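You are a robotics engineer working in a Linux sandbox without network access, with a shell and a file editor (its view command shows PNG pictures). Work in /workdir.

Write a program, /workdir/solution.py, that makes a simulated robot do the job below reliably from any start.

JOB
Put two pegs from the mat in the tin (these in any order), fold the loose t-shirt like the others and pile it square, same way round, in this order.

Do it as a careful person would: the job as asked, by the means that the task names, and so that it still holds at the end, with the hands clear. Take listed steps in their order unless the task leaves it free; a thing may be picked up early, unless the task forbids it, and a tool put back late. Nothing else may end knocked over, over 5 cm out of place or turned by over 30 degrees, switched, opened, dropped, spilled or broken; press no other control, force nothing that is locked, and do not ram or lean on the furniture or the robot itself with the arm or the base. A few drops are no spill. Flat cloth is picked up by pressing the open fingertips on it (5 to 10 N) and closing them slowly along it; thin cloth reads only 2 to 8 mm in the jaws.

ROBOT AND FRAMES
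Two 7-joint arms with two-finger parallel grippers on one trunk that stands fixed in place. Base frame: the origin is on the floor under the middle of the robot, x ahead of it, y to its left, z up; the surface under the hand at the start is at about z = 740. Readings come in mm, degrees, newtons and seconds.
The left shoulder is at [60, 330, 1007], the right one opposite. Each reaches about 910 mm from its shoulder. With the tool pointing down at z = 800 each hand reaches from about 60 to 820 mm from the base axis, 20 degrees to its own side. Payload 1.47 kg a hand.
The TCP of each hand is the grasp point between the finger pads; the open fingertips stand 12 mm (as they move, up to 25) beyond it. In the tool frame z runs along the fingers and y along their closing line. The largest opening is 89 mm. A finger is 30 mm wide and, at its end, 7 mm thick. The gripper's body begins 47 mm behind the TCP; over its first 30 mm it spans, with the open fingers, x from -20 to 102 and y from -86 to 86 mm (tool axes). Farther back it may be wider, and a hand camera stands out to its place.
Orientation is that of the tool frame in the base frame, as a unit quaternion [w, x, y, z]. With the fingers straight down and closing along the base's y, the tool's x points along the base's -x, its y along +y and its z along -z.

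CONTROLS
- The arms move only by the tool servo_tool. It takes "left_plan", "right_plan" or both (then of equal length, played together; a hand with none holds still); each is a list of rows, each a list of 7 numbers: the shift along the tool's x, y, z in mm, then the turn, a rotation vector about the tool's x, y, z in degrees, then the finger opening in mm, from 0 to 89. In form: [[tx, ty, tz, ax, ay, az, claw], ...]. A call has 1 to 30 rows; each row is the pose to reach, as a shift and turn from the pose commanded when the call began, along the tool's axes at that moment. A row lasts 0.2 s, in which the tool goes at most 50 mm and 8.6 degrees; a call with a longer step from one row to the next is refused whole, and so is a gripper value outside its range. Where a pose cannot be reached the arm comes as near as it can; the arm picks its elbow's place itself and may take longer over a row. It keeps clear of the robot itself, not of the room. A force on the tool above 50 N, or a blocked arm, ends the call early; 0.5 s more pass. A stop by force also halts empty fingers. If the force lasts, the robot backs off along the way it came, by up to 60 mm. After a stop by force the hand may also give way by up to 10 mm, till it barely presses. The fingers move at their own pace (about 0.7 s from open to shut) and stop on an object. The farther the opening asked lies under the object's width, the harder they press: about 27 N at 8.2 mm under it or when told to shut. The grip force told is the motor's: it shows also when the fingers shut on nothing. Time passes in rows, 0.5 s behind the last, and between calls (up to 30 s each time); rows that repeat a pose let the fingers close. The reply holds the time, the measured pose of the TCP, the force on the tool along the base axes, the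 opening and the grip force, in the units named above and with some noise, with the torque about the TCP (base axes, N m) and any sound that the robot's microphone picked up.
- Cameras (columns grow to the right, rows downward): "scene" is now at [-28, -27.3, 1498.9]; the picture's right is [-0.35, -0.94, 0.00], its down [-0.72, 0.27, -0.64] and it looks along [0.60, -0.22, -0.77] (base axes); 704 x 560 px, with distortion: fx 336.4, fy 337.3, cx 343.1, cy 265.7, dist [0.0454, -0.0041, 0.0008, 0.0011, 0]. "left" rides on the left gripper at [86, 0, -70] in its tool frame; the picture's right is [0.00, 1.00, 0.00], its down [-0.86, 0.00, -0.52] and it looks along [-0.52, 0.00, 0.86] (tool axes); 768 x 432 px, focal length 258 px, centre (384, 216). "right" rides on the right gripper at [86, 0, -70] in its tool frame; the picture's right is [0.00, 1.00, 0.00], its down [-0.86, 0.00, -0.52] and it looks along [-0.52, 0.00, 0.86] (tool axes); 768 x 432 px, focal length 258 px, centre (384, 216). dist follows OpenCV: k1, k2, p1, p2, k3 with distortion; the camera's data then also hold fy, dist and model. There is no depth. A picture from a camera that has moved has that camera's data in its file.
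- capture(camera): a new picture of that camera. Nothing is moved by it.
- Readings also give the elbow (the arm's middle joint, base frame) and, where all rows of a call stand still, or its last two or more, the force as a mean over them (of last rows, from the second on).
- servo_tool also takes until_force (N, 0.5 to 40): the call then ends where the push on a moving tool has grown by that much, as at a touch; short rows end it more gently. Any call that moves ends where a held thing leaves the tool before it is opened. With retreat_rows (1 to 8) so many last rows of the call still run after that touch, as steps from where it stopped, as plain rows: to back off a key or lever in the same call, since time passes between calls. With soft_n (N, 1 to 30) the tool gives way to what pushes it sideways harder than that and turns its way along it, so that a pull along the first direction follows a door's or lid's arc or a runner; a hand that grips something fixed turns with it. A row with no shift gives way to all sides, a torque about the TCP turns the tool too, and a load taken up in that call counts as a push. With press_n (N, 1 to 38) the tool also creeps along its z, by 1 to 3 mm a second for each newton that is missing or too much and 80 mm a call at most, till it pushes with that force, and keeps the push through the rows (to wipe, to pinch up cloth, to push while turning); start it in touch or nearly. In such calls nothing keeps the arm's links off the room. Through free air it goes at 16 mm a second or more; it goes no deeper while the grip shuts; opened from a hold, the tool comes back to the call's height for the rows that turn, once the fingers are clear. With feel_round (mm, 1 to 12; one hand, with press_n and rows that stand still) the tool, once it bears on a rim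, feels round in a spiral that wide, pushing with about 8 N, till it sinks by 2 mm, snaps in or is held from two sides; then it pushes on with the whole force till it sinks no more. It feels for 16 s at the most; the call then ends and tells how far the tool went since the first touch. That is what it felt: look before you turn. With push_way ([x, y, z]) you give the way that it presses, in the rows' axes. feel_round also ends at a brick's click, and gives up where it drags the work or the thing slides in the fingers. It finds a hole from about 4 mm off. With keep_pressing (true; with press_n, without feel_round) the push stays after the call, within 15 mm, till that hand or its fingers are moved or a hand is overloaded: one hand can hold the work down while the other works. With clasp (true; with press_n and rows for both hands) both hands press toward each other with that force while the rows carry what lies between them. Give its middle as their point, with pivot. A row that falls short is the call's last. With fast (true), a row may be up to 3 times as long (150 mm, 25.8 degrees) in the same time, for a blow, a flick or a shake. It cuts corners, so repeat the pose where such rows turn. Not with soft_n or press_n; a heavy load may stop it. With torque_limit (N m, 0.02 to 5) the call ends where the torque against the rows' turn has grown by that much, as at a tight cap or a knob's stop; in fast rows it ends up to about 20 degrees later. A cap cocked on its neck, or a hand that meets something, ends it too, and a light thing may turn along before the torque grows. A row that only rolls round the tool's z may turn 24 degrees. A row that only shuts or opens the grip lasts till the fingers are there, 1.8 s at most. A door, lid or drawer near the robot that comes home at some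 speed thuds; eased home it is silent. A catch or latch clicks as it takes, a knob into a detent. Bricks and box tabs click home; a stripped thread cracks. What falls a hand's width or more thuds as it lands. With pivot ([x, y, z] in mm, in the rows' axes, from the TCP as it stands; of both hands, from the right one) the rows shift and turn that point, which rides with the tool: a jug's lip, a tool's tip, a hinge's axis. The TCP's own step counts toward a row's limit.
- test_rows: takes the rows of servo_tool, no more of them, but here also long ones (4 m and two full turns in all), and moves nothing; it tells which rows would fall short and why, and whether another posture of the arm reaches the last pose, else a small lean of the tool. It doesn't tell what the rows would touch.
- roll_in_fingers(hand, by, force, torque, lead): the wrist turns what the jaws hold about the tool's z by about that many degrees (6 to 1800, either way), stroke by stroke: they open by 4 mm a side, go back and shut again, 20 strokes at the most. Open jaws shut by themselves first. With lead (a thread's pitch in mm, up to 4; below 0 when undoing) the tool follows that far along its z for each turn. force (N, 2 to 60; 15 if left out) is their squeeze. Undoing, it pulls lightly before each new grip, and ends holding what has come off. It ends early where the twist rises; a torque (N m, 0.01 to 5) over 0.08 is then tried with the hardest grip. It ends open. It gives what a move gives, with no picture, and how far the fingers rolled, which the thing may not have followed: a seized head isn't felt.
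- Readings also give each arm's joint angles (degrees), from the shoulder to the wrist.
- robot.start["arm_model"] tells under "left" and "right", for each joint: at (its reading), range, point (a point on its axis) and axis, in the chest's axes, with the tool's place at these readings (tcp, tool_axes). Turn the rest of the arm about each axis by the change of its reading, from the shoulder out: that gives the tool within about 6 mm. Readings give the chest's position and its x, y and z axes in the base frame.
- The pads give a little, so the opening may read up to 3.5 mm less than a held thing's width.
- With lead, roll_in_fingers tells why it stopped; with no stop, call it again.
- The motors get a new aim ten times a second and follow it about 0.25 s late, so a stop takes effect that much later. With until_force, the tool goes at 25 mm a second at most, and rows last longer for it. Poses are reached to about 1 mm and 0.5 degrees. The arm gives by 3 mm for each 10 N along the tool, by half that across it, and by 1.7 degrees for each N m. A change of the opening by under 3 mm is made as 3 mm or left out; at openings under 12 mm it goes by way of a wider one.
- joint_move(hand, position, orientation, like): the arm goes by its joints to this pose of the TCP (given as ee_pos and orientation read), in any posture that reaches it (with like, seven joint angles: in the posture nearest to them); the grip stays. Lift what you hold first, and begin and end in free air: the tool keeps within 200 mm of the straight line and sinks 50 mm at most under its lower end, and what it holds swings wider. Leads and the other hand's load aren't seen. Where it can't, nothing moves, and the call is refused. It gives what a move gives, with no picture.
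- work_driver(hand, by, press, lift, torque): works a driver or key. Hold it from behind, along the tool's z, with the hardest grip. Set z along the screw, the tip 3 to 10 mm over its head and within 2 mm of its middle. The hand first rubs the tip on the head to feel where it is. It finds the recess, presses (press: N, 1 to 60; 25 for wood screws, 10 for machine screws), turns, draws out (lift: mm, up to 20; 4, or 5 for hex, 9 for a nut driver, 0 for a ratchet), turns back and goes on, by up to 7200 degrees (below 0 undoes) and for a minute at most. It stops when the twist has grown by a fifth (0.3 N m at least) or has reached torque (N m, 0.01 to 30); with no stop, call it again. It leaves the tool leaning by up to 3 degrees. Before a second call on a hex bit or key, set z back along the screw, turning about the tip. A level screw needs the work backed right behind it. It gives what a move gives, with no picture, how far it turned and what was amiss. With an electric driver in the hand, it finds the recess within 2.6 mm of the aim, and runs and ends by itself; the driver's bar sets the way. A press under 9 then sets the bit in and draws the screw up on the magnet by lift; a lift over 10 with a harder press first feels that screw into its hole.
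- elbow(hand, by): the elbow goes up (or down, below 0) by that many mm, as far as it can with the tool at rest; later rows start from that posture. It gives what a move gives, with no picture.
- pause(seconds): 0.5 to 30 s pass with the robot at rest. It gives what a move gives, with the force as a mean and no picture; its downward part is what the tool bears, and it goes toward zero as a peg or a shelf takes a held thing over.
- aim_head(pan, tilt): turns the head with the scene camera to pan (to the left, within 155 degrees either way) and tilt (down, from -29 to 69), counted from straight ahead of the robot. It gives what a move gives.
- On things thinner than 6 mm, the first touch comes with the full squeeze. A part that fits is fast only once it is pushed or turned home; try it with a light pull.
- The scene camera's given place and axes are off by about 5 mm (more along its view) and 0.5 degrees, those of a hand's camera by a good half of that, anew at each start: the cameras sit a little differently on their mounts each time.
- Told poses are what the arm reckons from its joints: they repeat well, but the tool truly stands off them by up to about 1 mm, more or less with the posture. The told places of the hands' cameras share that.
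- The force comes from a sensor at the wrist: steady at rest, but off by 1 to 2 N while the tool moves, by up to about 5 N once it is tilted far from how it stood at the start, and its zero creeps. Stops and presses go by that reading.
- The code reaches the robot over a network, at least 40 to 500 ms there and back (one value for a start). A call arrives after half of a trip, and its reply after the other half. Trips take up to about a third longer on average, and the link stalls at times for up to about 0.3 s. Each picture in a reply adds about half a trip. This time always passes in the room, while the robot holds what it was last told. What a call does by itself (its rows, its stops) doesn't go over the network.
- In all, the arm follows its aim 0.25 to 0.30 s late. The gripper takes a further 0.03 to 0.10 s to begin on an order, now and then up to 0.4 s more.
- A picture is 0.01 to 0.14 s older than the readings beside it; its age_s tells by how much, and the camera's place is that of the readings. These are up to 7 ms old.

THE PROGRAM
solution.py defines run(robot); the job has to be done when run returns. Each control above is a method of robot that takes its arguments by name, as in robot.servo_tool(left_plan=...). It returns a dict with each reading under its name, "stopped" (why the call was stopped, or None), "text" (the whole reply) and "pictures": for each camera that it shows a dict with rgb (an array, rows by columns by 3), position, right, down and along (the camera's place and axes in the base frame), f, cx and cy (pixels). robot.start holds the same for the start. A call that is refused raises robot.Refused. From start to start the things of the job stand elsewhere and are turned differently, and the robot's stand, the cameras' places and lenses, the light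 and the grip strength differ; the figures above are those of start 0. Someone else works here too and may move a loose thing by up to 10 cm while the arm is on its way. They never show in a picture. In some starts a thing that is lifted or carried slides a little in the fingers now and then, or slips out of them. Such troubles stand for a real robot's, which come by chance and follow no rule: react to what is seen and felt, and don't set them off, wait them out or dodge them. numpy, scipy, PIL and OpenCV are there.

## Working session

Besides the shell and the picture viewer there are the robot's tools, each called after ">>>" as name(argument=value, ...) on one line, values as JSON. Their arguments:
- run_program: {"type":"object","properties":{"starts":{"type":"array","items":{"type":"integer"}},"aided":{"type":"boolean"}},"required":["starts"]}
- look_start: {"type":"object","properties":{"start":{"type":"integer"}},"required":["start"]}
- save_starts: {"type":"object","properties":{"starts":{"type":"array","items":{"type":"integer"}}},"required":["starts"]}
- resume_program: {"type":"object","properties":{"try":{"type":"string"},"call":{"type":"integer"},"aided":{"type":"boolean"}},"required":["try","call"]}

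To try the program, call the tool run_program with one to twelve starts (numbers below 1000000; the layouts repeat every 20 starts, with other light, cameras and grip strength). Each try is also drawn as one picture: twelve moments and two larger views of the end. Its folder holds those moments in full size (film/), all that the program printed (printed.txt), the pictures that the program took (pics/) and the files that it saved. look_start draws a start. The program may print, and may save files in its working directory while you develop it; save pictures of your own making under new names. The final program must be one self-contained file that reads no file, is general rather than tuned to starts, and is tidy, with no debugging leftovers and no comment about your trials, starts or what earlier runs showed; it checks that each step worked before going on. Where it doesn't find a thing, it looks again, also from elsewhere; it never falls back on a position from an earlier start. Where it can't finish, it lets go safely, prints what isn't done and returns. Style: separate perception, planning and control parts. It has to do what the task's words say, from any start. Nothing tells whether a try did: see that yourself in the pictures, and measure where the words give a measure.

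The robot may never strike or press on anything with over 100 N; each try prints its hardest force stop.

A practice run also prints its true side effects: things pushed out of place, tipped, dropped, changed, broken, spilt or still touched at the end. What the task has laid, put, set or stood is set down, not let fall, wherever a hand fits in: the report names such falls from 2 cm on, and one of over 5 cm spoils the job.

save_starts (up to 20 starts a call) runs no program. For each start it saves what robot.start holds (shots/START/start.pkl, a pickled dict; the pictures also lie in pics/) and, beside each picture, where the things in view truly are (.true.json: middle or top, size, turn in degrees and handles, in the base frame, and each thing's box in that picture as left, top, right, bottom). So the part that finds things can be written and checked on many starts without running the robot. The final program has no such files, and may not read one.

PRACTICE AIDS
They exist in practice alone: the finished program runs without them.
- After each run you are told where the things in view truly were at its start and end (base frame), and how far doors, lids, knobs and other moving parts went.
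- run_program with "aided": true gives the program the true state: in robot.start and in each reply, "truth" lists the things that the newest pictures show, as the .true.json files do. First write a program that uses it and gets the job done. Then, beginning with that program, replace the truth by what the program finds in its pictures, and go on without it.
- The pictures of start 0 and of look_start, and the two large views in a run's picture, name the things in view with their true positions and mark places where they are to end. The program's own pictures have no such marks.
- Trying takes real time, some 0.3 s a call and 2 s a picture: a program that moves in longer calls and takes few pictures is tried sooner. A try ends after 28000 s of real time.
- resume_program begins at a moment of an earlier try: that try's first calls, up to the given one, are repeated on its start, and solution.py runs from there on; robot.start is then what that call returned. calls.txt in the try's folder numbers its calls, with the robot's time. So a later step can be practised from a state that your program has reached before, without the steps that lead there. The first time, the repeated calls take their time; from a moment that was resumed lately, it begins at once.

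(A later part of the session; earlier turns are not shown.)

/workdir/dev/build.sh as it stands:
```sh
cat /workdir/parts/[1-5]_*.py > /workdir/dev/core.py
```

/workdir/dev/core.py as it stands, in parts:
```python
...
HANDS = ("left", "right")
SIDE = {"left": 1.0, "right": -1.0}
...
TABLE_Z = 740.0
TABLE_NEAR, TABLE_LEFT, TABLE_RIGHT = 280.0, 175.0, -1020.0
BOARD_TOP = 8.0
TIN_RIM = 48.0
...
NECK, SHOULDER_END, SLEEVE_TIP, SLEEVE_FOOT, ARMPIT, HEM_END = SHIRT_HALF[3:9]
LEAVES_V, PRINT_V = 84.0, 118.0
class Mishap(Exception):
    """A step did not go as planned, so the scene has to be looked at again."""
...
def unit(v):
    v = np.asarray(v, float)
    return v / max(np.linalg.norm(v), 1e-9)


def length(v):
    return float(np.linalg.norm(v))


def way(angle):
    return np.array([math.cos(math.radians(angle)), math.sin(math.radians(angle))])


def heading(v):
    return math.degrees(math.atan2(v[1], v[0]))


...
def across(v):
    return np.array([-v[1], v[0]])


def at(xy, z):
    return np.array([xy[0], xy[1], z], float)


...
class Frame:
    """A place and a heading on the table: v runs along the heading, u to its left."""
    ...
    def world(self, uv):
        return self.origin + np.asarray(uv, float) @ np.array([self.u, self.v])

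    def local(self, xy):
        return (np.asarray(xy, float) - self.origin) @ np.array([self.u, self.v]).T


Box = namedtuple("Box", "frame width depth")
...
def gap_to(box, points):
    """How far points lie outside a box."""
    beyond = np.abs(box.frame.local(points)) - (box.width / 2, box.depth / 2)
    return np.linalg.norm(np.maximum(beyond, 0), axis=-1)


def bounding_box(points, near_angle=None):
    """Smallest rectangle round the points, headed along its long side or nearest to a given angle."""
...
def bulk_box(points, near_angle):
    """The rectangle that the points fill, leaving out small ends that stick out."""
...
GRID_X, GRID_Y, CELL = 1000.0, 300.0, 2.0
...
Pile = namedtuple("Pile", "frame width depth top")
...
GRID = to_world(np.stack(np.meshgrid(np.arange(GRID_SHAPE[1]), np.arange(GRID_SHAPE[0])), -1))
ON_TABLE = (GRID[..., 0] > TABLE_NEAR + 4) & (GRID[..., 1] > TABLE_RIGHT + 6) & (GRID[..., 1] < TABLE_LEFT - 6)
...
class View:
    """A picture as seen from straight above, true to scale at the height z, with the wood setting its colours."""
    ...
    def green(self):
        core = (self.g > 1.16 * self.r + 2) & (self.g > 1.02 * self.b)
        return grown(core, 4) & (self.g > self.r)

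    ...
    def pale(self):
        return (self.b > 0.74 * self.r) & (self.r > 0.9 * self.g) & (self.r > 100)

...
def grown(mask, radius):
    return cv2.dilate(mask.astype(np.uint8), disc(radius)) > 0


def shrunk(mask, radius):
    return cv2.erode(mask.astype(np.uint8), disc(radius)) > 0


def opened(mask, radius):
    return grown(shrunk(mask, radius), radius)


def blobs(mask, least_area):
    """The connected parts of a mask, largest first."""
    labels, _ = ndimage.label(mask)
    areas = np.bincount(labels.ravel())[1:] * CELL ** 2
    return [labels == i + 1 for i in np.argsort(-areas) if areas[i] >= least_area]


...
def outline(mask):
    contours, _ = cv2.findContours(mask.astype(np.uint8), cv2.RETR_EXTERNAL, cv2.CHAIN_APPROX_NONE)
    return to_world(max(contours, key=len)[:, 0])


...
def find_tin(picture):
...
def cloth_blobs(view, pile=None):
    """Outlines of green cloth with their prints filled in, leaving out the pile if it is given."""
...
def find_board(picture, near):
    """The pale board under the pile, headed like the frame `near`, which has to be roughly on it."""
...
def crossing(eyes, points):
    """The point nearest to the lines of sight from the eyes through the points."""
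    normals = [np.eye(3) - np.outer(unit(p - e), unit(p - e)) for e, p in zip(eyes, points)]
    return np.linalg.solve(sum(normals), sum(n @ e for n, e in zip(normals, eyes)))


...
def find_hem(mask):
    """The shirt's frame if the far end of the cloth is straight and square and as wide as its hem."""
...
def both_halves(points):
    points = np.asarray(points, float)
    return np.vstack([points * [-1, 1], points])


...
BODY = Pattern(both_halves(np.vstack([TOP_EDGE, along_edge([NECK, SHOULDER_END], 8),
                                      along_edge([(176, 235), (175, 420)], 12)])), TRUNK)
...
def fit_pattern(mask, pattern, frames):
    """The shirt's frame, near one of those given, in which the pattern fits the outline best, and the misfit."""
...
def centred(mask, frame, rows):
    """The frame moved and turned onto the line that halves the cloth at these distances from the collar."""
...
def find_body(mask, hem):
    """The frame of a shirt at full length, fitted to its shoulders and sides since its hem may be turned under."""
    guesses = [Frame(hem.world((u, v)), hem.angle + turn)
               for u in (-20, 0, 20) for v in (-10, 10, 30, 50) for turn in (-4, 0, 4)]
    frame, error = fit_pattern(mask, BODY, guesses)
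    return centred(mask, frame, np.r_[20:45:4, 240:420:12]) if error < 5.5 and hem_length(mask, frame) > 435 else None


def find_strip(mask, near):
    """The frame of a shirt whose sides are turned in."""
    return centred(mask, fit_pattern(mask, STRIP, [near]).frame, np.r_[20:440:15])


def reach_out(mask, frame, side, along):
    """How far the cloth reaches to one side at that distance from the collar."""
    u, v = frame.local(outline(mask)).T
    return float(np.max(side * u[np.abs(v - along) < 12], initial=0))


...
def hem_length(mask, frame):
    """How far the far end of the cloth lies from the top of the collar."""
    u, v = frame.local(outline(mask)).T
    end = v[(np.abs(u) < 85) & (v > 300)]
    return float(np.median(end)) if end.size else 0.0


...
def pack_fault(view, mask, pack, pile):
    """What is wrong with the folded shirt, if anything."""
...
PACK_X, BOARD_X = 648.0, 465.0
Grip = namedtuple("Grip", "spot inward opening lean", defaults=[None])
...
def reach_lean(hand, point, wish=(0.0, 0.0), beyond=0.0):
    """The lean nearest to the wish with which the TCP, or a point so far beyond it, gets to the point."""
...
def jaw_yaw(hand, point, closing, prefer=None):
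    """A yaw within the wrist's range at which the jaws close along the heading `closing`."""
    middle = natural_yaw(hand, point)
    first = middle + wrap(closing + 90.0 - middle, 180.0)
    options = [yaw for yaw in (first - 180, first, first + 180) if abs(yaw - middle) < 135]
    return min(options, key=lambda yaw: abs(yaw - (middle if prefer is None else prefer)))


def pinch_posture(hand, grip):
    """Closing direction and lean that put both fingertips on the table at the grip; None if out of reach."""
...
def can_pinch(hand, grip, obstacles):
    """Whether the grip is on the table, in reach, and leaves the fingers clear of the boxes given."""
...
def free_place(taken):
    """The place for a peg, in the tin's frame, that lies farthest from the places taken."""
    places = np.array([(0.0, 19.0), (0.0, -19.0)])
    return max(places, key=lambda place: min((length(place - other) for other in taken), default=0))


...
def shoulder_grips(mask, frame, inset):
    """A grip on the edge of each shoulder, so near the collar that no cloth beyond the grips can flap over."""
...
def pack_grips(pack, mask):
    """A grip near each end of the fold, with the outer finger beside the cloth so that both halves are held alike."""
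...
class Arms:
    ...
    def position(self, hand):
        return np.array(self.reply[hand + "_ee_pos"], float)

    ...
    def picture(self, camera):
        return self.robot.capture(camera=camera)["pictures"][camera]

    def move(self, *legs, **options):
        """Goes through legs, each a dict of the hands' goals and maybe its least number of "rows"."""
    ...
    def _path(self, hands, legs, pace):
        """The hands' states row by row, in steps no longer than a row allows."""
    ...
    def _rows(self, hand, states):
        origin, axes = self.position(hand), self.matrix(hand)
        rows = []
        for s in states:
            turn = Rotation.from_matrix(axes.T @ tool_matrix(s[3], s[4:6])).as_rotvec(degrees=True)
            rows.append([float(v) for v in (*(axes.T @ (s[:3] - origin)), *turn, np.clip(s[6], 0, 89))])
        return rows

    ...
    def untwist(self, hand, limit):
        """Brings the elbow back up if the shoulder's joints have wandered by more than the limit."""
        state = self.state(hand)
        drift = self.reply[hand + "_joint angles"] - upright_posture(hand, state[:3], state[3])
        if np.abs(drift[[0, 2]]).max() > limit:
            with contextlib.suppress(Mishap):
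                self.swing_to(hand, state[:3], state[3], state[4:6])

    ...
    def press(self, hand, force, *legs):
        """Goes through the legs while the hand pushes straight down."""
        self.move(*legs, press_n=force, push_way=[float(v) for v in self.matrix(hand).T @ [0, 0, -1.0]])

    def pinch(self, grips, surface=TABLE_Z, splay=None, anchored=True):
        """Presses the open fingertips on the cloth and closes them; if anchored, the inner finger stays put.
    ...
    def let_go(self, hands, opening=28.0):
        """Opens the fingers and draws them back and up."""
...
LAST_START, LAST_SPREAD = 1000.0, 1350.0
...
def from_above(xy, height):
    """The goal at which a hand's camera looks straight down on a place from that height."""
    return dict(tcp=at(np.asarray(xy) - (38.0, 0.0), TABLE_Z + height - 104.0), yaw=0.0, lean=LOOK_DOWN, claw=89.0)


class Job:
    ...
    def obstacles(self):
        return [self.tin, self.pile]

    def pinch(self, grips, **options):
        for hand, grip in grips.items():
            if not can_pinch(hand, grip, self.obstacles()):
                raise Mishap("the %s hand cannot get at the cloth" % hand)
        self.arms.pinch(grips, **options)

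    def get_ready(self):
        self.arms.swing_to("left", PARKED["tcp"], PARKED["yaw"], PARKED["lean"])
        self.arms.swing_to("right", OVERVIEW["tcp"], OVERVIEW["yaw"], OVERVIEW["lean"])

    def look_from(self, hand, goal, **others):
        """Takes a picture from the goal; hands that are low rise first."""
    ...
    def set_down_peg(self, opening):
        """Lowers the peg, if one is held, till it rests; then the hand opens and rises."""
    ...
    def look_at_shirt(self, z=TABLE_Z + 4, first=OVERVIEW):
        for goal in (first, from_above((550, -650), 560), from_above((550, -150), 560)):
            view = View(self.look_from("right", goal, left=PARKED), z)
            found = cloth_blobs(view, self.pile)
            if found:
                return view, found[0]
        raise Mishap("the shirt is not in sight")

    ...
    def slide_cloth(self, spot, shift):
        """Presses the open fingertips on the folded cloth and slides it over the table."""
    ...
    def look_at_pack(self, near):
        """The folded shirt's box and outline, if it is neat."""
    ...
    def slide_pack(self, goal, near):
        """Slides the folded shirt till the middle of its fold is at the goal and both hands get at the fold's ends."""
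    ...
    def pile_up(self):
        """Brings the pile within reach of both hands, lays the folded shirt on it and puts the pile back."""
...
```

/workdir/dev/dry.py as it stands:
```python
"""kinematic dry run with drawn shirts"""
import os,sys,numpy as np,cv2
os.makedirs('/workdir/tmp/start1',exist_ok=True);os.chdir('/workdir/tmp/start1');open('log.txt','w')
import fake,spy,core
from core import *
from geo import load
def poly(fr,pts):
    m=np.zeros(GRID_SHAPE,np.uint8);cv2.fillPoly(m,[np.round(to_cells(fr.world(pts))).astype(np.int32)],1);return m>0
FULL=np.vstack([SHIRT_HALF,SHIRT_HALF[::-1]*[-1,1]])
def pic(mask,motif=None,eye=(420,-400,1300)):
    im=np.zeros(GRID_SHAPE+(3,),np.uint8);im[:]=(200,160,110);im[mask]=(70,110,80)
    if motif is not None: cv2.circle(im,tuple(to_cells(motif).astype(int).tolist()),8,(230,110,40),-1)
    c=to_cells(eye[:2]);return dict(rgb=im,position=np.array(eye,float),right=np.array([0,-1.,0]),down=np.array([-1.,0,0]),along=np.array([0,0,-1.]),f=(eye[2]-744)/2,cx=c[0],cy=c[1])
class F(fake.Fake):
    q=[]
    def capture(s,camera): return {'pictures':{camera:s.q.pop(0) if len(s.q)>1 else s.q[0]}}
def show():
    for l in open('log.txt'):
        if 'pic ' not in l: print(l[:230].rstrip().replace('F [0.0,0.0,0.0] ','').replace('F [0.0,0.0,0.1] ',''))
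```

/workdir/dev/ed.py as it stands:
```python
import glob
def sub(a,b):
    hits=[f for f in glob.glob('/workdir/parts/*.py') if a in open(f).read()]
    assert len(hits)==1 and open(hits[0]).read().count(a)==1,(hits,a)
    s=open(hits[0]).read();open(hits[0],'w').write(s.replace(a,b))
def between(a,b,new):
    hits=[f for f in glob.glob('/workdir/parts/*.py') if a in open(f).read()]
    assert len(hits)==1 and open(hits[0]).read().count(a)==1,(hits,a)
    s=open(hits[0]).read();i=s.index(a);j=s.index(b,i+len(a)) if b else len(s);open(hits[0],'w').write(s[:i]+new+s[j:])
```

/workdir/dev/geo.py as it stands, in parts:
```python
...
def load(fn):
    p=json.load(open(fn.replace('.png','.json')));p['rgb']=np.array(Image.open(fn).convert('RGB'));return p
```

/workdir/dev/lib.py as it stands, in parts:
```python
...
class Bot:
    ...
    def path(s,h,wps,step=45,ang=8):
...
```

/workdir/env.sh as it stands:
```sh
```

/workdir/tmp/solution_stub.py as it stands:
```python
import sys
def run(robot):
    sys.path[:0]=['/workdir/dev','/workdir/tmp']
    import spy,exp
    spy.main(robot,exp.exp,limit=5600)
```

```bash
cd /workdir; . ./env.sh; cp -r parts tmp/parts_v11_pre; cat > tmp/e30.py <<'EOF'
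from ed import sub, between
# A
sub('''            places = {hand: at(frame.world(held[hand] + (0, shift - tow)), TABLE_Z + z) for hand in HANDS}
            return dict(rows=rows, **{hand: dict(tips=places[hand], wish=(0, -20 * SIDE[hand])) for hand in HANDS})
''','''            places = {hand: at(frame.world(held[hand] + (0, shift - tow)), TABLE_Z + z) for hand in HANDS}
            close = np.clip(1 - shift / 200, 0, 1)
            wishes = {"left": (-15 * close, -20 - 10 * close), "right": (0, 20)}
            return dict(rows=rows, **{hand: dict(tips=places[hand], wish=wishes[hand]) for hand in HANDS})
''')
sub('''        """Takes both shoulders, tows the hem into the left hand's reach and lays the collar over onto it."""
''','''        """Takes both shoulders, tows the hem into the left hand's reach and lays the collar over onto it.

        Close to the trunk the left hand points back and inward, which keeps the two arms apart.
        """
''')
# B
between('''def find_body(mask, hem):''','''def find_strip(''','''def find_body(mask, hem):
    """The frame of a shirt that lies at full size, fitted to its shoulders and sides as its hem may be turned under."""
    guesses = [Frame(hem.world((u, v)), hem.angle + turn)
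               for u in (-20, 0, 20) for v in (-10, 10, 30, 50) for turn in (-4, 0, 4)]
    frame, error = fit_pattern(mask, BODY, guesses)
    width = np.mean([reach_out(mask, frame, 1, v) + reach_out(mask, frame, -1, v) for v in (330, 370, 410)])
    if error > 5.5 or width < 333 or hem_length(mask, frame) < 435:
        return None
    return centred(mask, frame, np.r_[20:45:4, 240:420:12])


''')
# C
sub('PACK_X, BOARD_X = 648.0, 465.0','PACK_X, BOARD_X = 646.0, 457.0')
sub('''def left_reach(y, z, lean):''','''def clear_of(board, grip):
    """Whether the outer finger of a grip on the folded shirt comes down beside the board."""
    return gap_to(board, grip.spot - grip.inward * (grip.opening / 2 + 4)) > 3


def left_reach(y, z, lean):''')
between('''    def slide_cloth(self, spot, shift):''','''    def take_shoulders(''','''    def slide_cloth(self, spot, shift, turn=0.0):
        """Presses the open fingertips on the folded cloth and slides it over the table."""
        arms = self.arms
        low = TABLE_Z + 22
        outward = reach_lean("right", at(spot + shift, low))

        def pose(share, z):
            yaw = (heading(outward) if length(outward) else 0.0) + (share - 0.5) * turn
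            return dict(tips=at(spot + share * shift, z), yaw=yaw, lean=length(outward) * way(yaw), claw=89)

        arms.move({"right": pose(0, low + 70)}, {"rows": 1}, fast=True)
        arms.move({"right": pose(0, low)})
        arms.press("right", 5, {"rows": 5}, {"right": pose(1, low), "rows": 3 + int(length(shift) / 20)}, {"rows": 1})
        arms.move({"right": dict(tips=at(spot + shift, low + 70))})

''')
between('''    def slide_pack(self, goal, near):''','''    def pile_up(self):''','''    def slide_pack(self, goal, near):
        """Slides the folded shirt till the middle of its fold is at the goal and both hands get at the fold's ends."""
        for attempt in range(5):
            pack, mask = self.look_at_pack(near)
            grips = pack_grips(pack, mask).items()
            fold = pack.frame.world((0, -pack.depth / 2))
            in_reach = all(can_pinch(hand, grip, self.obstacles()) for hand, grip in grips)
            in_the_clear = all(clear_of(self.board, grip) for _, grip in grips)
            if length(goal - fold) < 16 + 6 * attempt and in_reach and (in_the_clear or attempt > 2):
                return pack, mask
            if not in_the_clear and abs(pack.frame.angle) < 5:
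                goal = np.array([max(goal[0], fold[0] + 8), goal[1]])
            spot = np.array([0, np.sign(goal[0] - fold[0]) * (pack.depth / 2 - 60)])
            moved = Frame(goal, 0).world(spot + (0, pack.depth / 2))
            self.slide_cloth(pack.frame.world(spot), moved - pack.frame.world(spot), -pack.frame.angle)
            near = goal + (90, 0)
        raise Mishap("the folded shirt does not slide to its place")

''')
# E
between('''def find_board(picture, near):''','''def crossing(''','''def find_board(picture, near, size=None):
    """The pale board under the pile, headed like the frame `near`, which has to be roughly on it.

    If its size is given, the cloth may hide a margin.
    """
    view = View(picture, TABLE_Z + BOARD_TOP)
    cloth = ndimage.binary_fill_holes(opened(view.green(), 2))
    distance = np.linalg.norm(GRID - near.origin, axis=2)
    around = (distance < 330) & ON_TABLE & ~cloth
    margins = [blob for blob in blobs(opened(view.pale() & around, 2), 500) if (blob & grown(cloth, 14)).any()]
    if not margins:
        return None
    box = bounding_box(GRID[np.any(margins, 0)], near.angle)
    if size is not None and -15 < min(np.subtract(size, box[1:])) < 15 and (cloth & (distance < 170)).any():
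        covered = np.sign(box.frame.local(GRID[cloth & (distance < 170)].mean(0)))
        hidden = np.maximum(np.subtract(size, box[1:]), 0)
        box = Box(Frame(box.frame.world(covered * hidden / 2), box.frame.angle), *size)
    return box if 200 < box.width < 300 and 260 < box.depth < 360 else None


''')
sub('board = find_board(picture, near)\n','board = find_board(picture, near, self.board[1:] if self.laid else None)\n')
# F
between('''        height = TABLE_Z + TIN_RIM + 12
''','''        self.set_down_peg(32)''','''        for height in TABLE_Z + TIN_RIM + np.array([17, 30, 40, 40]):
            tin = self.tin.frame
            yaw = jaw_yaw("left", tin.origin, tin.angle, arms.yaw("left"))
            spot = tin.world(free_place(taken)) - ahead * way(yaw)
            arms.move({"left": dict(tips=at(arms.position("left"), height)), "rows": 2})
            arms.move({"left": dict(tips=at(spot, height), yaw=yaw), "rows": 4}, {"rows": 1})
            self.tin = find_tin(arms.picture("left")) or self.tin
            if length(self.tin.frame.origin - tin.origin) < 12:
                break
''')
sub('''        """Carries the peg low over the rim and sets it down beside those at the places `taken`."""
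''','''        """Carries the peg low over the rim, higher if the tin moves, and sets it down beside the places `taken`."""
''')
# G
sub('def shoulder_grips(mask, frame, inset):','def shoulder_grips(mask, frame, inset, along):')
sub('NECK * (side, 1) + 18 * slope','NECK * (side, 1) + along * slope')
sub('''        inset = 5.0
        for _ in range(5):
            short''','''        for inset, along in ((5, 18), (10, 18), (7, 8), (10, 8), (13, 13)):
            short''')
between('''            short = TABLE_NEAR - 4''','''        raise Mishap("the shoulders cannot be taken")''','''            try:
                self.pinch(shoulder_grips(mask, frame, inset, along), splay=65)
                return frame, mask
            except Mishap as mishap:
                print("Taking the shoulders again:", mishap)
                self.arms.let_go(HANDS)
            frame, mask = self.look_at_strip(frame)
''')
sub('''        """Pinches both shoulders, once they lie far enough on the table; returns the strip's frame and outline."""
        for inset, along in ((5, 18), (10, 18), (7, 8), (10, 8), (13, 13)):
''','''        """Pinches both shoulders, once they lie far enough on the table; returns the strip's frame and outline."""
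        for inset, along in ((5, 18), (10, 18), (7, 8), (10, 8), (13, 13)):
            frame, mask = self.draw_onto_table(frame, mask)
''')
sub('''    def take_shoulders(self, frame, mask):''','''    def look_at_strip(self, near):
        _, mask = self.look_at_shirt(TABLE_Z + 6)
        return find_strip(mask, near), mask

    def draw_onto_table(self, frame, mask):
        """Slides the strip away while its collar hangs over the table's edge; returns its frame and outline."""
        for _ in range(3):
            short = TABLE_NEAR - 4 - frame.world(both_halves([NECK]))[:, 0].min()
            if short <= 0:
                break
            self.slide_cloth(frame.world((0, HEM_END[1] - 50)), (short + 20) * frame.v)
            frame, mask = self.look_at_strip(Frame(frame.world((0, short + 15)), frame.angle))
        return frame, mask

    def take_shoulders(self, frame, mask):''')
# H
sub('LAST_START, LAST_SPREAD = 1000.0, 1350.0','LAST_START, LAST_SPREAD = 1500.0, 1900.0')
EOF
python3 tmp/e30.py && sh dev/build.sh && cat > tmp/let.py <<'EOF'
import sys,pickle
sys.path[:0]=['/workdir/dev','/workdir/tmp']
from core import *
from geo import load
o=[]
for k,f,fr in pickle.load(open('/workdir/tmp/coll.pkl','rb')):
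    if k!='pack' or f[14:17] in('020','021','022'): continue
    p=load(f);v=View(p,752);m=min(cloth_blobs(v),key=lambda m:length(GRID[m].mean(0)-np.array(p['position'][:2])-(30,0)));pk=bulk_box(GRID[m],0)
    L=pk.frame.local(GRID[v.pale()&shrunk(m,10)]);L=L[L[:,1]<0]
    o.append('%s:%d(%d)'%(f.split('start')[1].split('/')[0],np.ptp(np.percentile(L[:,0],[1,99])),len(L)))
print(' '.join(o))
EOF
python3 tmp/let.py
```

```text
64:128(310) 64:126(313) 64:126(299) 93:122(313) 93:122(331) 93:122(335) 98:122(283) 98:120(261) 98:120(296) 102:124(301) 102:124(280) 102:124(288) 102:125(292) 109:120(332) 109:119(342) 109:119(322) 110:120(295) 110:117(303) 110:118(294) 120:123(277) 120:123(283) 120:123(293) 123:117(214) 123:117(237) 123:116(226) 127:123(289) 127:124(286) 127:123(259) 131:124(315) 131:124(315) 131:123(314) 134:122(346) 134:121(326) 134:121(318) 136:118(306) 136:117(282) 136:117(284) 201:118(271) 201:117(271) 201:116(275) 205:92(186) 205:95(225) 205:93(205) 206:126(300) 206:123(276) 206:124(260) 208:119(301) 208:119(310) 208:119(285) 212:114(277) 212:111(261) 212:112(265) 212:122(287) 212:122(281) 212:122(281) 215:124(265) 215:123(256) 215:123(242) 217:122(261) 217:122(272) 217:122(250) 219:111(225) 219:111(233) 219:111(223) 222:119(278) 222:119(277) 222:119(267) 224:122(322) 224:124(312) 224:124(302) 233:123(355) 233:122(362) 233:123(347) 233:121(355) 238:120(209) 238:120(242) 238:119(244)
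```

```bash
cd /workdir; . ./env.sh; cat > tmp/e31.py <<'EOF'
from ed import sub, between
between('''            if not in_the_clear and abs(pack.frame.angle) < 5:''','''            near = goal + (90, 0)''','''            turn = -pack.frame.angle if abs(pack.frame.angle) > 6 else 0.0
            if not in_the_clear and not turn:
                goal = np.array([max(goal[0], fold[0] + 8), goal[1]])
            place = np.array([0, np.sign(goal[0] - fold[0]) * (pack.depth / 2 - 60)])
            start, end = pack.frame.world(place), Frame(goal, pack.frame.angle + turn).world(place + (0, pack.depth / 2))
            self.slide_cloth(start, end - start, turn)
''')
sub('''            place = np.array([0, np.sign(goal[0] - fold[0]) * (pack.depth / 2 - 60)])
            start, end = pack.frame.world(place), Frame(goal, pack.frame.angle + turn).world(place + (0, pack.depth / 2))
            self.slide_cloth(start, end - start, turn)
''','''            from_fold = (0, pack.depth - 60 if goal[0] > fold[0] else 60)
            start = Frame(fold, pack.frame.angle).world(from_fold)
            self.slide_cloth(start, Frame(goal, pack.frame.angle + turn).world(from_fold) - start, turn)
''')
sub('''        return "its collar does not show in the middle"
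''','''        return "its collar does not show in the middle"
    u, v = pack.frame.local(GRID[view.pale() & shrunk(mask, 10)]).T
    if (v < 0).sum() * CELL ** 2 > 500 and np.ptp(np.percentile(u[v < 0], [1, 99])) < 0.82 * LETTERING_WIDTH:
        return "a pleat hides part of its lettering"
''')
sub('LEAVES_V, PRINT_V = 84.0, 118.0','LEAVES_V, PRINT_V, LETTERING_WIDTH = 84.0, 118.0, 124.0')
sub('''        """Presses the open fingertips on the folded cloth and slides it over the table."""''','''        """Presses the open fingertips on the folded cloth, slides it over the table and turns it on the way."""''')
EOF
python3 tmp/e31.py && sh dev/build.sh && awk 'length>120' dev/core.py; python3 -m pyflakes dev/core.py 2>/dev/null; cat tmp/d2.py; cat > tmp/chk30.py <<'EOF'
import sys,pickle,glob,json
sys.path[:0]=['/workdir/dev','/workdir/tmp']
from core import *
from geo import load
pile=Pile(Frame((565,-768),0),210,234,789)
for k,f,fr in pickle.load(open('/workdir/tmp/coll.pkl','rb')):
    if f[14:17] in('020','021','022'): continue
    p=load(f)
    if k=='pack':
        v=View(p,752);m=min(cloth_blobs(v),key=lambda m:length(GRID[m].mean(0)-np.array(p['position'][:2])-(30,0)));pk=bulk_box(GRID[m],0)
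        e=pack_fault(v,m,pk,pile)
        if e: print(f,e)
    else:
        v=View(p,744);m=[b for b in cloth_blobs(v) if GRID[b].mean(0)[1]>-600][0]
        if GRID[m][:,1].min()<-700: m=m&(GRID[...,1]>-650)
        if find_body(m,find_hem(m)) is None: print(f,'no body')
for d in sorted(glob.glob('/workdir/runs/02[78]_start*')):
    out=[]
    for f in sorted(glob.glob(d+'/pics/*_right.png'))[1:]:
        pos=json.load(open(f[:-3]+'json'))['position']
        if abs(pos[2]-1220)<6 or abs(pos[2]-1300)<3:
            p=load(f);near=Frame(np.array(pos[:2])+(-10,0),0)
            a=find_board(p,near);b=find_board(p,near,(250,310))
            out.append(f[-13:-10]+':'+('-' if a is None else '%.0fx%.0f'%a[1:])+('/-' if b is None else '/%s'%((b.frame.origin-a.frame.origin).round() if a else (b.frame.origin.round(),round(b.frame.angle)),)))
    print(d[-3:],' '.join(out))
EOF
python3 tmp/chk30.py
```

```text
from dry import *
import sys
def exp(sp,core):
    r=sp.r;job=core.Job(sp);job.get_ready();job.pile=Pile(Frame((561,-826),0),210,234,789);job.tin=Box(Frame((570,-30),0),122,122)
    job.board=Box(Frame((567,-823),ANG),250,310)
    fl=Frame((X,Y),1)
    a=FULL.copy();a[:,0]=np.minimum(a[:,0],107);b=a.copy();b[:,0]=np.maximum(b[:,0],-107)
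    pack=lambda x,y:pic(poly(Frame((x,y),0),[(-107,0),(107,0),(107,244),(-107,244)]))
    core.pack_fault=lambda *a:None;job.square_up=lambda:None;r.q=[pic(poly(fl,FULL)),pic(poly(fl,FULL)),pic(poly(fl,a)),pic(poly(fl,a)),pic(poly(fl,b)),pack(440,Y),pack(650,-303)]
    def lab(near):
        job.look_from("right", from_above(near.origin + (-30,0), 480), left=PARKED)
        old,new,pile=job.board.frame,near,job.pile.frame
        job.pile=job.pile._replace(frame=Frame(new.world(old.local(pile.origin)),0));job.board=job.board._replace(frame=near)
    job.look_at_board=lab
    flat=job.spread();job.fold_in_half(*job.fold_sides(*flat));job.pile_up()
X,Y,ANG=map(float,sys.argv[1:4])
spy.main(F(1),exp,scene=False);show()
/workdir/runs/028_start201/pics/151_right.png no body
/workdir/runs/028_start201/pics/157_right.png no body
/workdir/runs/028_start205/pics/138_right.png a pleat hides part of its lettering
/workdir/runs/028_start205/pics/146_right.png a pleat hides part of its lettering
/workdir/runs/028_start205/pics/161_right.png a pleat hides part of its lettering
/workdir/runs/028_start212/pics/092_right.png no body
/workdir/runs/028_start233/pics/080_right.png no body
/workdir/runs/028_start233/pics/456_right.png its collar does not show in the middle
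120 171:249x308/[-1. -1.] 180:249x309/[-0. -1.] 196:248x308/[-1.  1.] 206:248x308/[-1.  1.] 209:248x308/[-1.  1.]
123 100:-/(array([ 451., -587.]), 15) 166:250x310/[-0. -0.] 174:250x308/[-1. -0.] 190:250x308/[-1. -0.] 199:250x310/[ 0. -0.] 208:250x309/[-0. -0.] 210:249x310/[-0. -0.] 231:-/-
127 055:-/- 159:251x311/[0. 0.] 168:252x312/[0. 0.] 176:252x313/[0. 0.] 191:251x311/[0. 0.] 200:251x311/[0. 0.] 209:251x311/[0. 0.] 211:251x311/[0. 0.]
131 249:251x312/[0. 0.] 257:252x312/[0. 0.] 273:250x312/[ 0. -0.] 282:252x312/[0. 0.] 290:252x312/[0. 0.] 292:252x312/[0. 0.] 313:-/(array([ 459., -589.]), 19)
134 083:-/- 151:249x308/[-1. -0.] 161:250x311/[0. 0.] 176:250x310/[-0.  0.] 185:249x309/[-1. -1.] 194:249x308/[-1. -0.] 196:249x309/[-1. -0.]
136 163:252x312/[0. 0.] 172:251x312/[0. 0.] 187:252x312/[0. 0.] 196:252x312/[0. 0.] 205:252x311/[0. 0.] 207:252x311/[0. 0.]
201 215:249x309/[-1. -0.] 223:249x310/[-0. -0.] 236:-/(array([ 491., -341.]), 0) 238:-/(array([ 491., -341.]), 0) 240:-/(array([ 491., -341.]), 0) 244:-/(array([ 491., -341.]), 0) 246:-/(array([ 491., -341.]), 0) 248:-/(array([ 491., -341.]), 0) 252:-/(array([ 491., -341.]), 0) 254:-/(array([ 491., -341.]), 0) 257:-/(array([ 491., -343.]), 0) 261:-/(array([ 491., -341.]), 0) 264:-/(array([ 491., -341.]), 0) 266:-/(array([ 491., -343.]), 0)
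205 149:249x309/[-0. -0.] 157:250x310/[-0. -0.] 172:250x309/[-0. -0.] 181:249x309/[-0. -1.] 188:249x309/[-0. -0.] 197:249x309/[-1. -0.] 199:249x309/[-1. -1.]
206 056:-/- 109:-/- 150:250x310/[-0. -0.] 160:250x310/[-0.  0.] 174:249x310/[0. 0.] 183:250x310/[-0. -0.] 192:249x309/[-0.  0.] 194:249x309/[-0.  0.]
208 046:-/- 140:248x308/[-1. -1.] 149:250x310/[-0. -0.] 158:249x310/[-0. -0.] 172:248x309/[-1. -1.] 182:248x308/[-1. -1.] 191:248x308/[-1. -1.] 193:248x307/[-1. -1.]
212 127:-/- 168:248x308/[-1. -1.] 176:248x308/[-1. -1.] 189:248x308/[-1. -1.] 198:249x308/[-1. -1.] 207:248x307/[-1. -1.] 209:247x307/[-1. -2.] 350:248x307/[-1. -2.] 359:249x309/[-1. -1.] 373:248x308/[-1. -1.] 381:247x307/[-1. -2.] 390:247x307/[-1. -2.] 392:248x307/[-1. -2.]
215 143:250x311/[0. 0.] 153:251x311/[0. 0.] 167:251x310/[0. 0.] 177:250x311/[0. 0.] 186:251x311/[0. 0.] 188:250x311/[0. 0.]
217 050:-/(array([ 477., -579.]), 11) 097:-/- 158:252x313/[0. 0.] 168:250x312/[ 0. -0.] 182:250x312/[ 0. -0.] 192:252x313/[0. 0.] 201:253x313/[0. 0.] 203:252x313/[0. 0.]
219 046:-/- 141:-/- 285:252x312/[0. 0.] 292:252x313/[0. 0.] 306:251x312/[0. 0.] 315:252x312/[0. 0.] 323:252x313/[0. 0.] 325:251x312/[0. 0.]
222 045:-/- 292:252x311/[0. 0.] 300:248x310/[ 0. -1.] 314:248x310/[-0. -1.] 322:251x311/[0. 0.] 331:251x311/[0. 0.] 333:251x311/[0. 0.]
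224 147:252x311/[0. 0.] 156:251x311/[0. 0.] 170:251x310/[0. 0.] 179:251x311/[0. 0.] 182:251x311/[0. 0.]
233 179:-/- 237:-/- 277:-/- 402:-/- 438:252x312/[0. 0.] 447:251x312/[0. 0.] 463:251x313/[0. 0.] 473:252x312/[0. 0.]
238 143:247x307/[-2. -1.] 152:247x307/[-1. -1.] 166:246x307/[-1. -2.] 175:247x306/[-2. -2.] 184:246x306/[-2. -2.] 186:246x304/[-3. -2.]
```

```bash
cd /workdir; . ./env.sh; cat > tmp/e32.py <<'EOF'
from ed import sub, between
between('''    distance = np.linalg.norm(GRID - near.origin, axis=2)
''','''def crossing(''','''    around = (np.linalg.norm(GRID - near.origin, axis=2) < 330) & ON_TABLE & ~cloth
    margins = [blob for blob in blobs(opened(view.pale() & around, 2), 500) if (blob & grown(cloth, 14)).any()]
    if not margins:
        return None
    box = bounding_box(GRID[np.any(margins, 0)], near.angle)
    if size is not None:
        hidden = np.subtract(size, (box.width, box.depth))
        on_it = GRID[cloth & (gap_to(Box(near, *size), GRID) == 0)]
        if abs(hidden.min()) < 15 and len(on_it) * CELL ** 2 > 30000:
            covered = np.sign(box.frame.local(on_it.mean(0)))
            box = Box(Frame(box.frame.world(covered * np.maximum(hidden, 0) / 2), box.frame.angle), *size)
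    return box if 200 < box.width < 300 and 260 < box.depth < 360 else None


''')
sub('board = find_board(picture, near, self.board[1:] if self.laid else None)\n','board = find_board(picture, near, (self.board.width, self.board.depth) if self.laid else None)\n')
EOF
python3 tmp/e32.py && sh dev/build.sh && awk 'length>120' dev/core.py; python3 tmp/chk30.py | grep -E "^(123|131|201|217|238)" | cut -c1-330; cd tmp; python3 d2.py 290 -345 -20 2>&1 | tail -70 | cut -c1-200
```

```text
123 100:-/(array([ 451., -587.]), 15) 166:250x310/[-0. -0.] 174:250x308/[-1. -0.] 190:250x308/[-1. -0.] 199:250x310/[ 0. -0.] 208:250x309/[-0.  0.] 210:249x310/[-0.  0.] 231:-/-
131 249:251x312/[0. 0.] 257:252x312/[0. 0.] 273:250x312/[ 0. -0.] 282:252x312/[0. 0.] 290:252x312/[0. 0.] 292:252x312/[0. 0.] 313:-/-
201 215:249x309/[-1. -0.] 223:249x310/[-0. -0.] 236:-/(array([ 491., -341.]), 0) 238:-/(array([ 491., -341.]), 0) 240:-/(array([ 491., -341.]), 0) 244:-/(array([ 491., -341.]), 0) 246:-/(array([ 491., -341.]), 0) 248:-/(array([ 491., -341.]), 0) 252:-/(array([ 491., -341.]), 0) 254:-/(array([ 491., -341.]), 0) 257:-/(array([ 491
217 050:-/- 097:-/- 158:252x313/[0. 0.] 168:250x312/[ 0. -0.] 182:250x312/[ 0. -0.] 192:252x313/[0. 0.] 201:253x313/[0. 0.] 203:252x313/[0. 0.]
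238 143:247x307/[-2. -1.] 152:247x307/[-1. -1.] 166:246x307/[-1. -2.] 175:247x306/[-2. -2.] 184:246x306/[-2. -2.] 186:246x304/[-3. -2.]
[0|35.7|c27] pinch.pinch 3 r [728,-507,771] gap 26.0 q [-16,59,2,60,-2,61,-15];
[1|37.8|c28] pinch.press 7 press_n r [728,-494,771] gap 3 q [-14,58,1,62,-1,61,-14];
[1|40.1|c29] turn_in.fold_over 8 r [726,-358,780] gap 3 q [17,58,-13,67,-30,65,23];
[1|41.4|c30] fold_over.let_go 3 r [725,-328,843] gap 22.0 q [17,53,-8,64,-32,74,23];
[1|43.3|c31] turn_in.look_at_shirt 6 fast l [400,90,1000] gap 89.0 q [35,-11,0,124,0,68,-10]; r [380,-400,1200] gap 89.0 q [6,-51,-12,129,-8,70,-4];
[1|43.3|c32] joint r [380,-400,1200] gap 89.0 q [-13,-49,-3,129,6,70,-16];
[1|43.3|c33]   = edge_grip ([445.5, -444.2],[-0.0, 1.0],26.0,None)
[1|44.8|c34] pinch.pinch 4 fast r [446,-444,841] gap 26.0 q [-16,-1,-1,141,0,40,-18];
[1|46.1|c35] pinch.pinch 3 r [446,-444,771] gap 26.0 q [-16,10,-1,143,0,27,-18];
[1|48.2|c36] pinch.press 7 press_n r [445,-443,771] gap 3 q [-16,9,0,143,0,27,-17];
[1|50.5|c37] turn_in.fold_over 8 r [429,-404,780] gap 3 q [5,10,0,144,-58,46,53];
[1|51.8|c38] fold_over.let_go 3 r [428,-374,843] gap 22.0 q [8,0,4,143,-47,56,45];
[1|53.5|c39] turn_in.look_at_shirt 5 fast l [400,90,1000] gap 89.0 q [35,-11,0,124,0,68,-10]; r [380,-400,1200] gap 89.0 q [11,-52,-15,129,-11,71,0];
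[1|53.5|c40] joint r [380,-400,1200] gap 89.0 q [-13,-49,-3,129,6,70,-16];
[1|53.5|c41]   = find_strip F(287,-345,-0.0)
[1|53.5|c41]   = widest_place (-1.0,154.8,107.0)
[1|53.5|c41]   = shoulder_grips {left:([444.5, -274.1],[0.9, -0.4],26.0,[-2.6, -5.4]),right:([444.5, -415.9],[0.9, 0.4],26.0,[-2.6, 5.4])}
[1|55.4|c42] pinch.pinch 6 fast l [443,-278,843] gap 26.0 q [56,57,-1,53,10,66,117]; r [443,-413,843] gap 26.0 q [-25,-1,11,140,7,45,46];
[1|56.7|c43] pinch.pinch 3 l [443,-278,773] gap 26.0 q [56,62,-1,55,10,59,116]; r [443,-413,773] gap 26.0 q [-20,10,7,142,7,33,45];
[1|58.8|c44] pinch.press 7 press_n l [454,-284,773] gap 3 q [55,66,0,47,9,62,116];
[1|60.9|c45] pinch.press 7 press_n r [455,-407,773] gap 3 q [-15,11,3,140,8,33,45];
[1|60.9|c45]   = left_reach 655.0
[1|62.8|c46] fold_in_half 6 l [459,-275,783] gap 3 q [43,57,10,70,32,46,91]; r [454,-413,785] gap 3 q [-22,12,2,136,28,43,23];
[1|66.5|c47] fold_in_half 15 l [600,-273,787] gap 3 q [44,66,2,55,35,31,83]; r [605,-413,790] gap 3 q [-16,33,1,103,24,52,34];
[1|67.8|c48] fold_in_half.let_go 3 l [594,-244,851] gap 22.0 q [43,53,1,69,37,32,81]; r [605,-430,861] gap 22.0 q [-17,27,0,99,22,62,36];
[1|70.1|c49] look_at_pack.look_at_shirt 8 fast l [400,90,1000] gap 89.0 q [36,-11,-1,124,0,68,-10]; r [522,-325,1076] gap 89.0 q [-6,-26,6,136,4,39,-2];
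[1|70.1|c50]   = pack_grips {left:([651.6, -221.9],[0.9, 0.3],38.0,[4.1, -11.3]),right:([651.6, -386.1],[0.9, -0.3],38.0,[4.1, 11.3])}
[1|71.6|c51] slide_pack.slide_cloth 4 fast r [825,-304,843] gap 89.0 q [0,56,4,58,-5,48,4];
[1|72.7|c52] slide_pack.slide_cloth 2 r [825,-304,773] gap 89.0 q [0,62,3,59,-5,41,4];
[1|75.4|c53] slide_cloth.press 10 press_n r [825,-325,773] gap 89.0 q [0,62,2,59,-2,41,1];
[1|76.5|c54] slide_pack.slide_cloth 2 r [825,-325,843] gap 89.0 q [0,56,1,58,-1,47,1];
[1|78.0|c55] look_at_pack.look_at_shirt 4 fast l [400,90,1000] gap 89.0 q [36,-11,0,124,0,68,-10]; r [698,-325,1076] gap 89.0 q [0,9,1,100,-1,40,1];
[1|78.0|c56]   = pack_grips {left:([651.6, -221.9],[0.9, 0.3],38.0,[4.1, -11.3]),right:([651.6, -386.1],[0.9, -0.3],38.0,[4.1, 11.3])}
[1|79.9|c57] pile_up 6 fast l [400,90,1000] gap 89.0 q [35,-11,0,124,0,68,-10]; r [499,-823,1116] gap 89.0 q [-47,24,-13,70,33,72,-65];
[1|81.2|c59] pile_up.slide_board 3 fast r [410,-819,881] gap 89.0 q [-43,30,-15,92,9,59,-40];
[1|82.5|c60] pile_up.slide_board 3 r [410,-819,815] gap 89.0 q [-47,35,-9,95,7,50,-39];
[1|85.4|c61] slide_board.touch 11 until_force r [410,-819,763] gap 89.0 q [-53,40,-2,96,3,44,-36];
[1|90.9|c62] slide_board.press 24 press_n r [308,-367,763] gap 89.0 q [-17,-14,11,174,8,19,-17];
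[1|92.2|c63] pile_up.slide_board 3 r [300,-367,863] gap 89.0 q [-14,-41,6,170,5,50,-15];
[1|93.7|c64] pile_up.slide_board 4 fast l [400,90,1000] gap 89.0 q [35,-11,0,124,0,68,-10]; r [389,-325,1116] gap 89.0 q [-9,-55,7,146,9,58,-7];
[1|95.2|c66] look_at_pack.look_at_shirt 4 fast l [400,90,1000] gap 89.0 q [35,-11,0,124,0,68,-10]; r [668,-330,1076] gap 89.0 q [-9,3,9,108,-1,38,1];
[1|95.2|c67]   = pack_grips {left:([651.6, -221.9],[0.9, 0.3],38.0,[4.1, -11.3]),right:([651.6, -386.1],[0.9, -0.3],38.0,[4.1, 11.3])}
[1|96.5|c68] slide_pack.slide_cloth 3 fast r [825,-304,843] gap 89.0 q [-1,56,5,58,-6,48,5];
[1|97.6|c69] slide_pack.slide_cloth 2 r [825,-304,773] gap 89.0 q [0,62,4,59,-6,41,5];
[1|100.3|c70] slide_cloth.press 10 press_n r [825,-330,773] gap 89.0 q [-1,62,2,59,-2,41,1];
[1|101.4|c71] slide_pack.slide_cloth 2 r [825,-330,843] gap 89.0 q [-1,56,2,58,-2,47,1];
[1|102.9|c72] look_at_pack.look_at_shirt 4 fast l [400,90,1000] gap 89.0 q [35,-11,0,124,0,68,-10]; r [698,-330,1076] gap 89.0 q [-1,9,1,100,0,40,0];
[1|102.9|c73]   = pack_grips {left:([651.6, -221.9],[0.9, 0.3],38.0,[4.1, -11.3]),right:([651.6, -386.1],[0.9, -0.3],38.0,[4.1, 11.3])}
[1|104.2|c74] slide_pack.slide_cloth 3 fast r [825,-304,843] gap 89.0 q [2,56,1,58,-2,48,3];
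[1|105.3|c75] slide_pack.slide_cloth 2 r [825,-304,773] gap 89.0 q [2,62,1,59,-2,41,3];
[1|108.0|c76] slide_cloth.press 10 press_n r [825,-330,773] gap 89.0 q [0,62,1,59,-1,41,0];
[1|109.1|c77] slide_pack.slide_cloth 2 r [825,-330,843] gap 89.0 q [0,56,1,58,-1,47,0];
[1|110.6|c78] look_at_pack.look_at_shirt 4 fast l [400,90,1000] gap 89.0 q [35,-11,0,124,0,68,-10]; r [698,-330,1076] gap 89.0 q [0,9,0,100,0,40,0];
[2|110.6|c79]   = pack_grips {left:([651.6, -221.9],[0.9, 0.3],38.0,[4.1, -11.3]),right:([651.6, -386.1],[0.9, -0.3],38.0,[4.1, 11.3])}
[2|110.6|c79]   = pack_grips {left:([651.6, -221.9],[0.9, 0.3],38.0,[4.1, -11.3]),right:([651.6, -386.1],[0.9, -0.3],38.0,[4.1, 11.3])}
[2|112.7|c80] pinch.pinch 7 fast l [650,-217,853] gap 38.0 q [35,58,8,61,21,32,-48]; r [653,-383,851] gap 38.0 q [-3,30,-7,98,19,52,89];
[2|114.0|c81] pinch.pinch 3 l [650,-217,783] gap 38.0 q [36,65,8,59,25,27,-52]; r [653,-383,781] gap 38.0 q [-5,36,-4,99,20,44,87];
[2|116.1|c82] pinch.press 7 press_n l [668,-211,783] gap 3 q [37,69,4,52,29,31,-54];
[2|118.2|c83] pinch.press 7 press_n r [671,-389,781] gap 3 q [-7,39,-2,94,18,46,89];
[2|121.7|c84] pile_up.lay_on_pile 14 l [498,-249,982] gap 3 q [57,38,-5,68,0,55,-17]; r [498,-423,982] gap 3 q [-16,-11,-3,130,22,54,79];
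[2|125.0|c85] pile_up.lay_on_pile 13 l [335,-247,827] gap 3 q [75,30,-12,113,-26,11,21]; r [335,-426,827] gap 3 q [-27,-21,-8,167,47,38,37];
[2|126.3|c86] lay_on_pile.let_go 3 l [319,-230,892] gap 40.0 q [73,19,-7,117,-27,18,20]; r [318,-443,892] gap 40.0 q [-38,-35,-6,164,33,54,46];
[2|128.6|c87] pile_up.return_board 8 fast l [400,90,1000] gap 89.0 q [43,-11,-7,124,-2,68,-8]; r [389,-325,1116] gap 89.0 q [-9,-55,7,146,9,58,-7];
[2|131.3|c89] return_board.slide_board 10 fast r [308,-375,881] gap 89.0 q [-42,-47,33,165,28,59,147];
[2|132.6|c90] return_board.slide_board 3 r [308,-375,815] gap 89.0 q [-34,-31,29,171,25,38,153];
[2|135.5|c91] slide_board.touch 11 until_force r [308,-375,763] gap 89.0 q [-17,-14,8,174,6,19,165];
[2|141.0|c92] slide_board.press 24 press_n r [410,-827,763] gap 89.0 q [-52,41,-4,94,4,44,145];
[2|142.3|c93] return_board.slide_board 3 r [402,-824,863] gap 89.0 q [-53,30,-3,93,3,56,145];
[2|145.4|c94] return_board.slide_board 12 fast l [400,90,1000] gap 89.0 q [37,-11,-1,124,0,68,-10]; r [499,-823,1116] gap 89.0 q [-66,23,13,71,21,68,-60];
[2|145.4|c95] END
```

```bash
cd /workdir; . ./env.sh; cp dev/core.py tmp/core_030.py; cp tmp/exp.py tmp/exp_029.py; cat > tmp/exp.py <<'EOF'
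import numpy as np,math,re
def exp(spy,core):
    C=core;job=C.Job(spy);arms=job.arms;job.get_ready()
    def test(hands,*legs):
        path=arms._path(hands,legs,1.0)[:30]
        r=spy.r.test_rows(**{h+'_plan':arms._rows(h,[s[h] for s in path]) for h in hands})
        return r['text'].replace('\n',' / ')
    for turn in (0,180):
        def om(x,y,z): return dict(tips=np.array([x,y,z],float),yaw=-turn,lean=np.array([1.0,0]),claw=89)
        job.look_from('right',C.from_above((427,-325),480),left=C.PARKED)
        arms.move({'right':om(308,-375,869)},{'rows':1},fast=True);arms.untwist('right',45)
        spy.log('T',turn,arms.reply['right_ee_pos'],arms.reply['right_joint angles'])
        for x in (316,308,300,292):
            for y in (-365,-385):
                spy.log('T',turn,x,y,test(['right'],{'right':om(x,y,803)},{'right':om(x,y,751),'rows':5},{'right':om(x+4,y-200,751),'rows':8})[:250])
    job.look_from('right',C.OVERVIEW,left=C.PARKED)
    over={};g={}
    for h,s in C.SIDE.items():
        inward=C.way(20*s);gr=C.Grip(np.array([652.,-325+80*s]),inward,38.,-12*s*C.across(inward))
        inw,lean=C.pinch_posture(h,gr);tips=C.at(gr.spot+19*inw,850)
        over[h]=dict(tips=tips,yaw=C.jaw_yaw(h,tips,C.heading(inw),s*90),lean=lean,claw=0)
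    arms.move(over,{'rows':1},fast=True)
    top=789
    for x0 in (353,345,335):
        def to(x,z,rows,lean): return dict(rows=rows,**{h:dict(tips=np.array([x,-331+85*s,z],float),wish=lean*C.unit((1,-s))) for h,s in C.SIDE.items()})
        arms.move(to(x0+160,top+170,5,20))
        spy.log('T lay',x0,test(C.HANDS,to(x0+62,top+85,6,25),to(x0+22,top+45,3,30),to(x0,top+16,3,30))[:300])
EOF
cp tmp/solution_stub.py solution.py
```

```text
(no output)
```

>>> run_program(starts=[13], aided=true)

```text
start 13: the program ran to its end; ended at 38 s after 38 calls; force stops 0; side effects: none; picture: runs/030_start13/film.png
truly, at the start (base frame, mm): peg middle [421.0, -114.0, 756.0], turned -100.0 degrees; tin top [591.0, -110.0, 752.0], turned -89.0 degrees; peg middle [481.0, -112.0, 756.0], turned -75.0 degrees; green t-shirt middle [506.0, -385.0, 775.0], its own corners (two of the hem, then the upper outer ends) [[587.0, -389.0, 742.0], [511.0, -408.0, 741.0], [490.0, -287.0, 741.0], [567.0, -458.0, 743.0]], the middle of its top edge [415.0, -332.0, 741.0], 17% lying open; mat middle [521.0, -111.0, 744.0], turned -89.0 degrees; folded green t-shirt middle [565.0, -767.0, 779.0], turned -90.0 degrees; tin middle [591.0, -110.0, 768.0], turned -89.0 degrees; folded green t-shirt middle [574.0, -764.0, 758.0], turned -92.0 degrees; cream linen board middle [571.0, -765.0, 744.0], turned -91.0 degrees
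truly, at the end (base frame, mm): peg middle [421.0, -114.0, 756.0], turned -100.0 degrees; tin top [591.0, -110.0, 752.0], turned -89.0 degrees; peg middle [481.0, -112.0, 756.0], turned -75.0 degrees; green t-shirt middle [506.0, -385.0, 775.0], its own corners (two of the hem, then the upper outer ends) [[587.0, -389.0, 742.0], [511.0, -408.0, 741.0], [490.0, -287.0, 741.0], [567.0, -458.0, 743.0]], the middle of its top edge [415.0, -332.0, 741.0], 17% lying open; mat middle [521.0, -111.0, 744.0], turned -89.0 degrees; tin middle [591.0, -110.0, 768.0], turned -89.0 degrees; folded green t-shirt middle [565.0, -767.0, 779.0], turned -90.0 degrees; folded green t-shirt middle [574.0, -764.0, 758.0], turned -92.0 degrees; cream linen board middle [571.0, -765.0, 744.0], turned -91.0 degrees
```

```bash
cd /workdir; cp dev/core.py solution.py; ls -t runs | head -1; cut -c1-330 runs/$(ls -t runs | head -1)/printed.txt | tail -40
```

```text
030_start13
```

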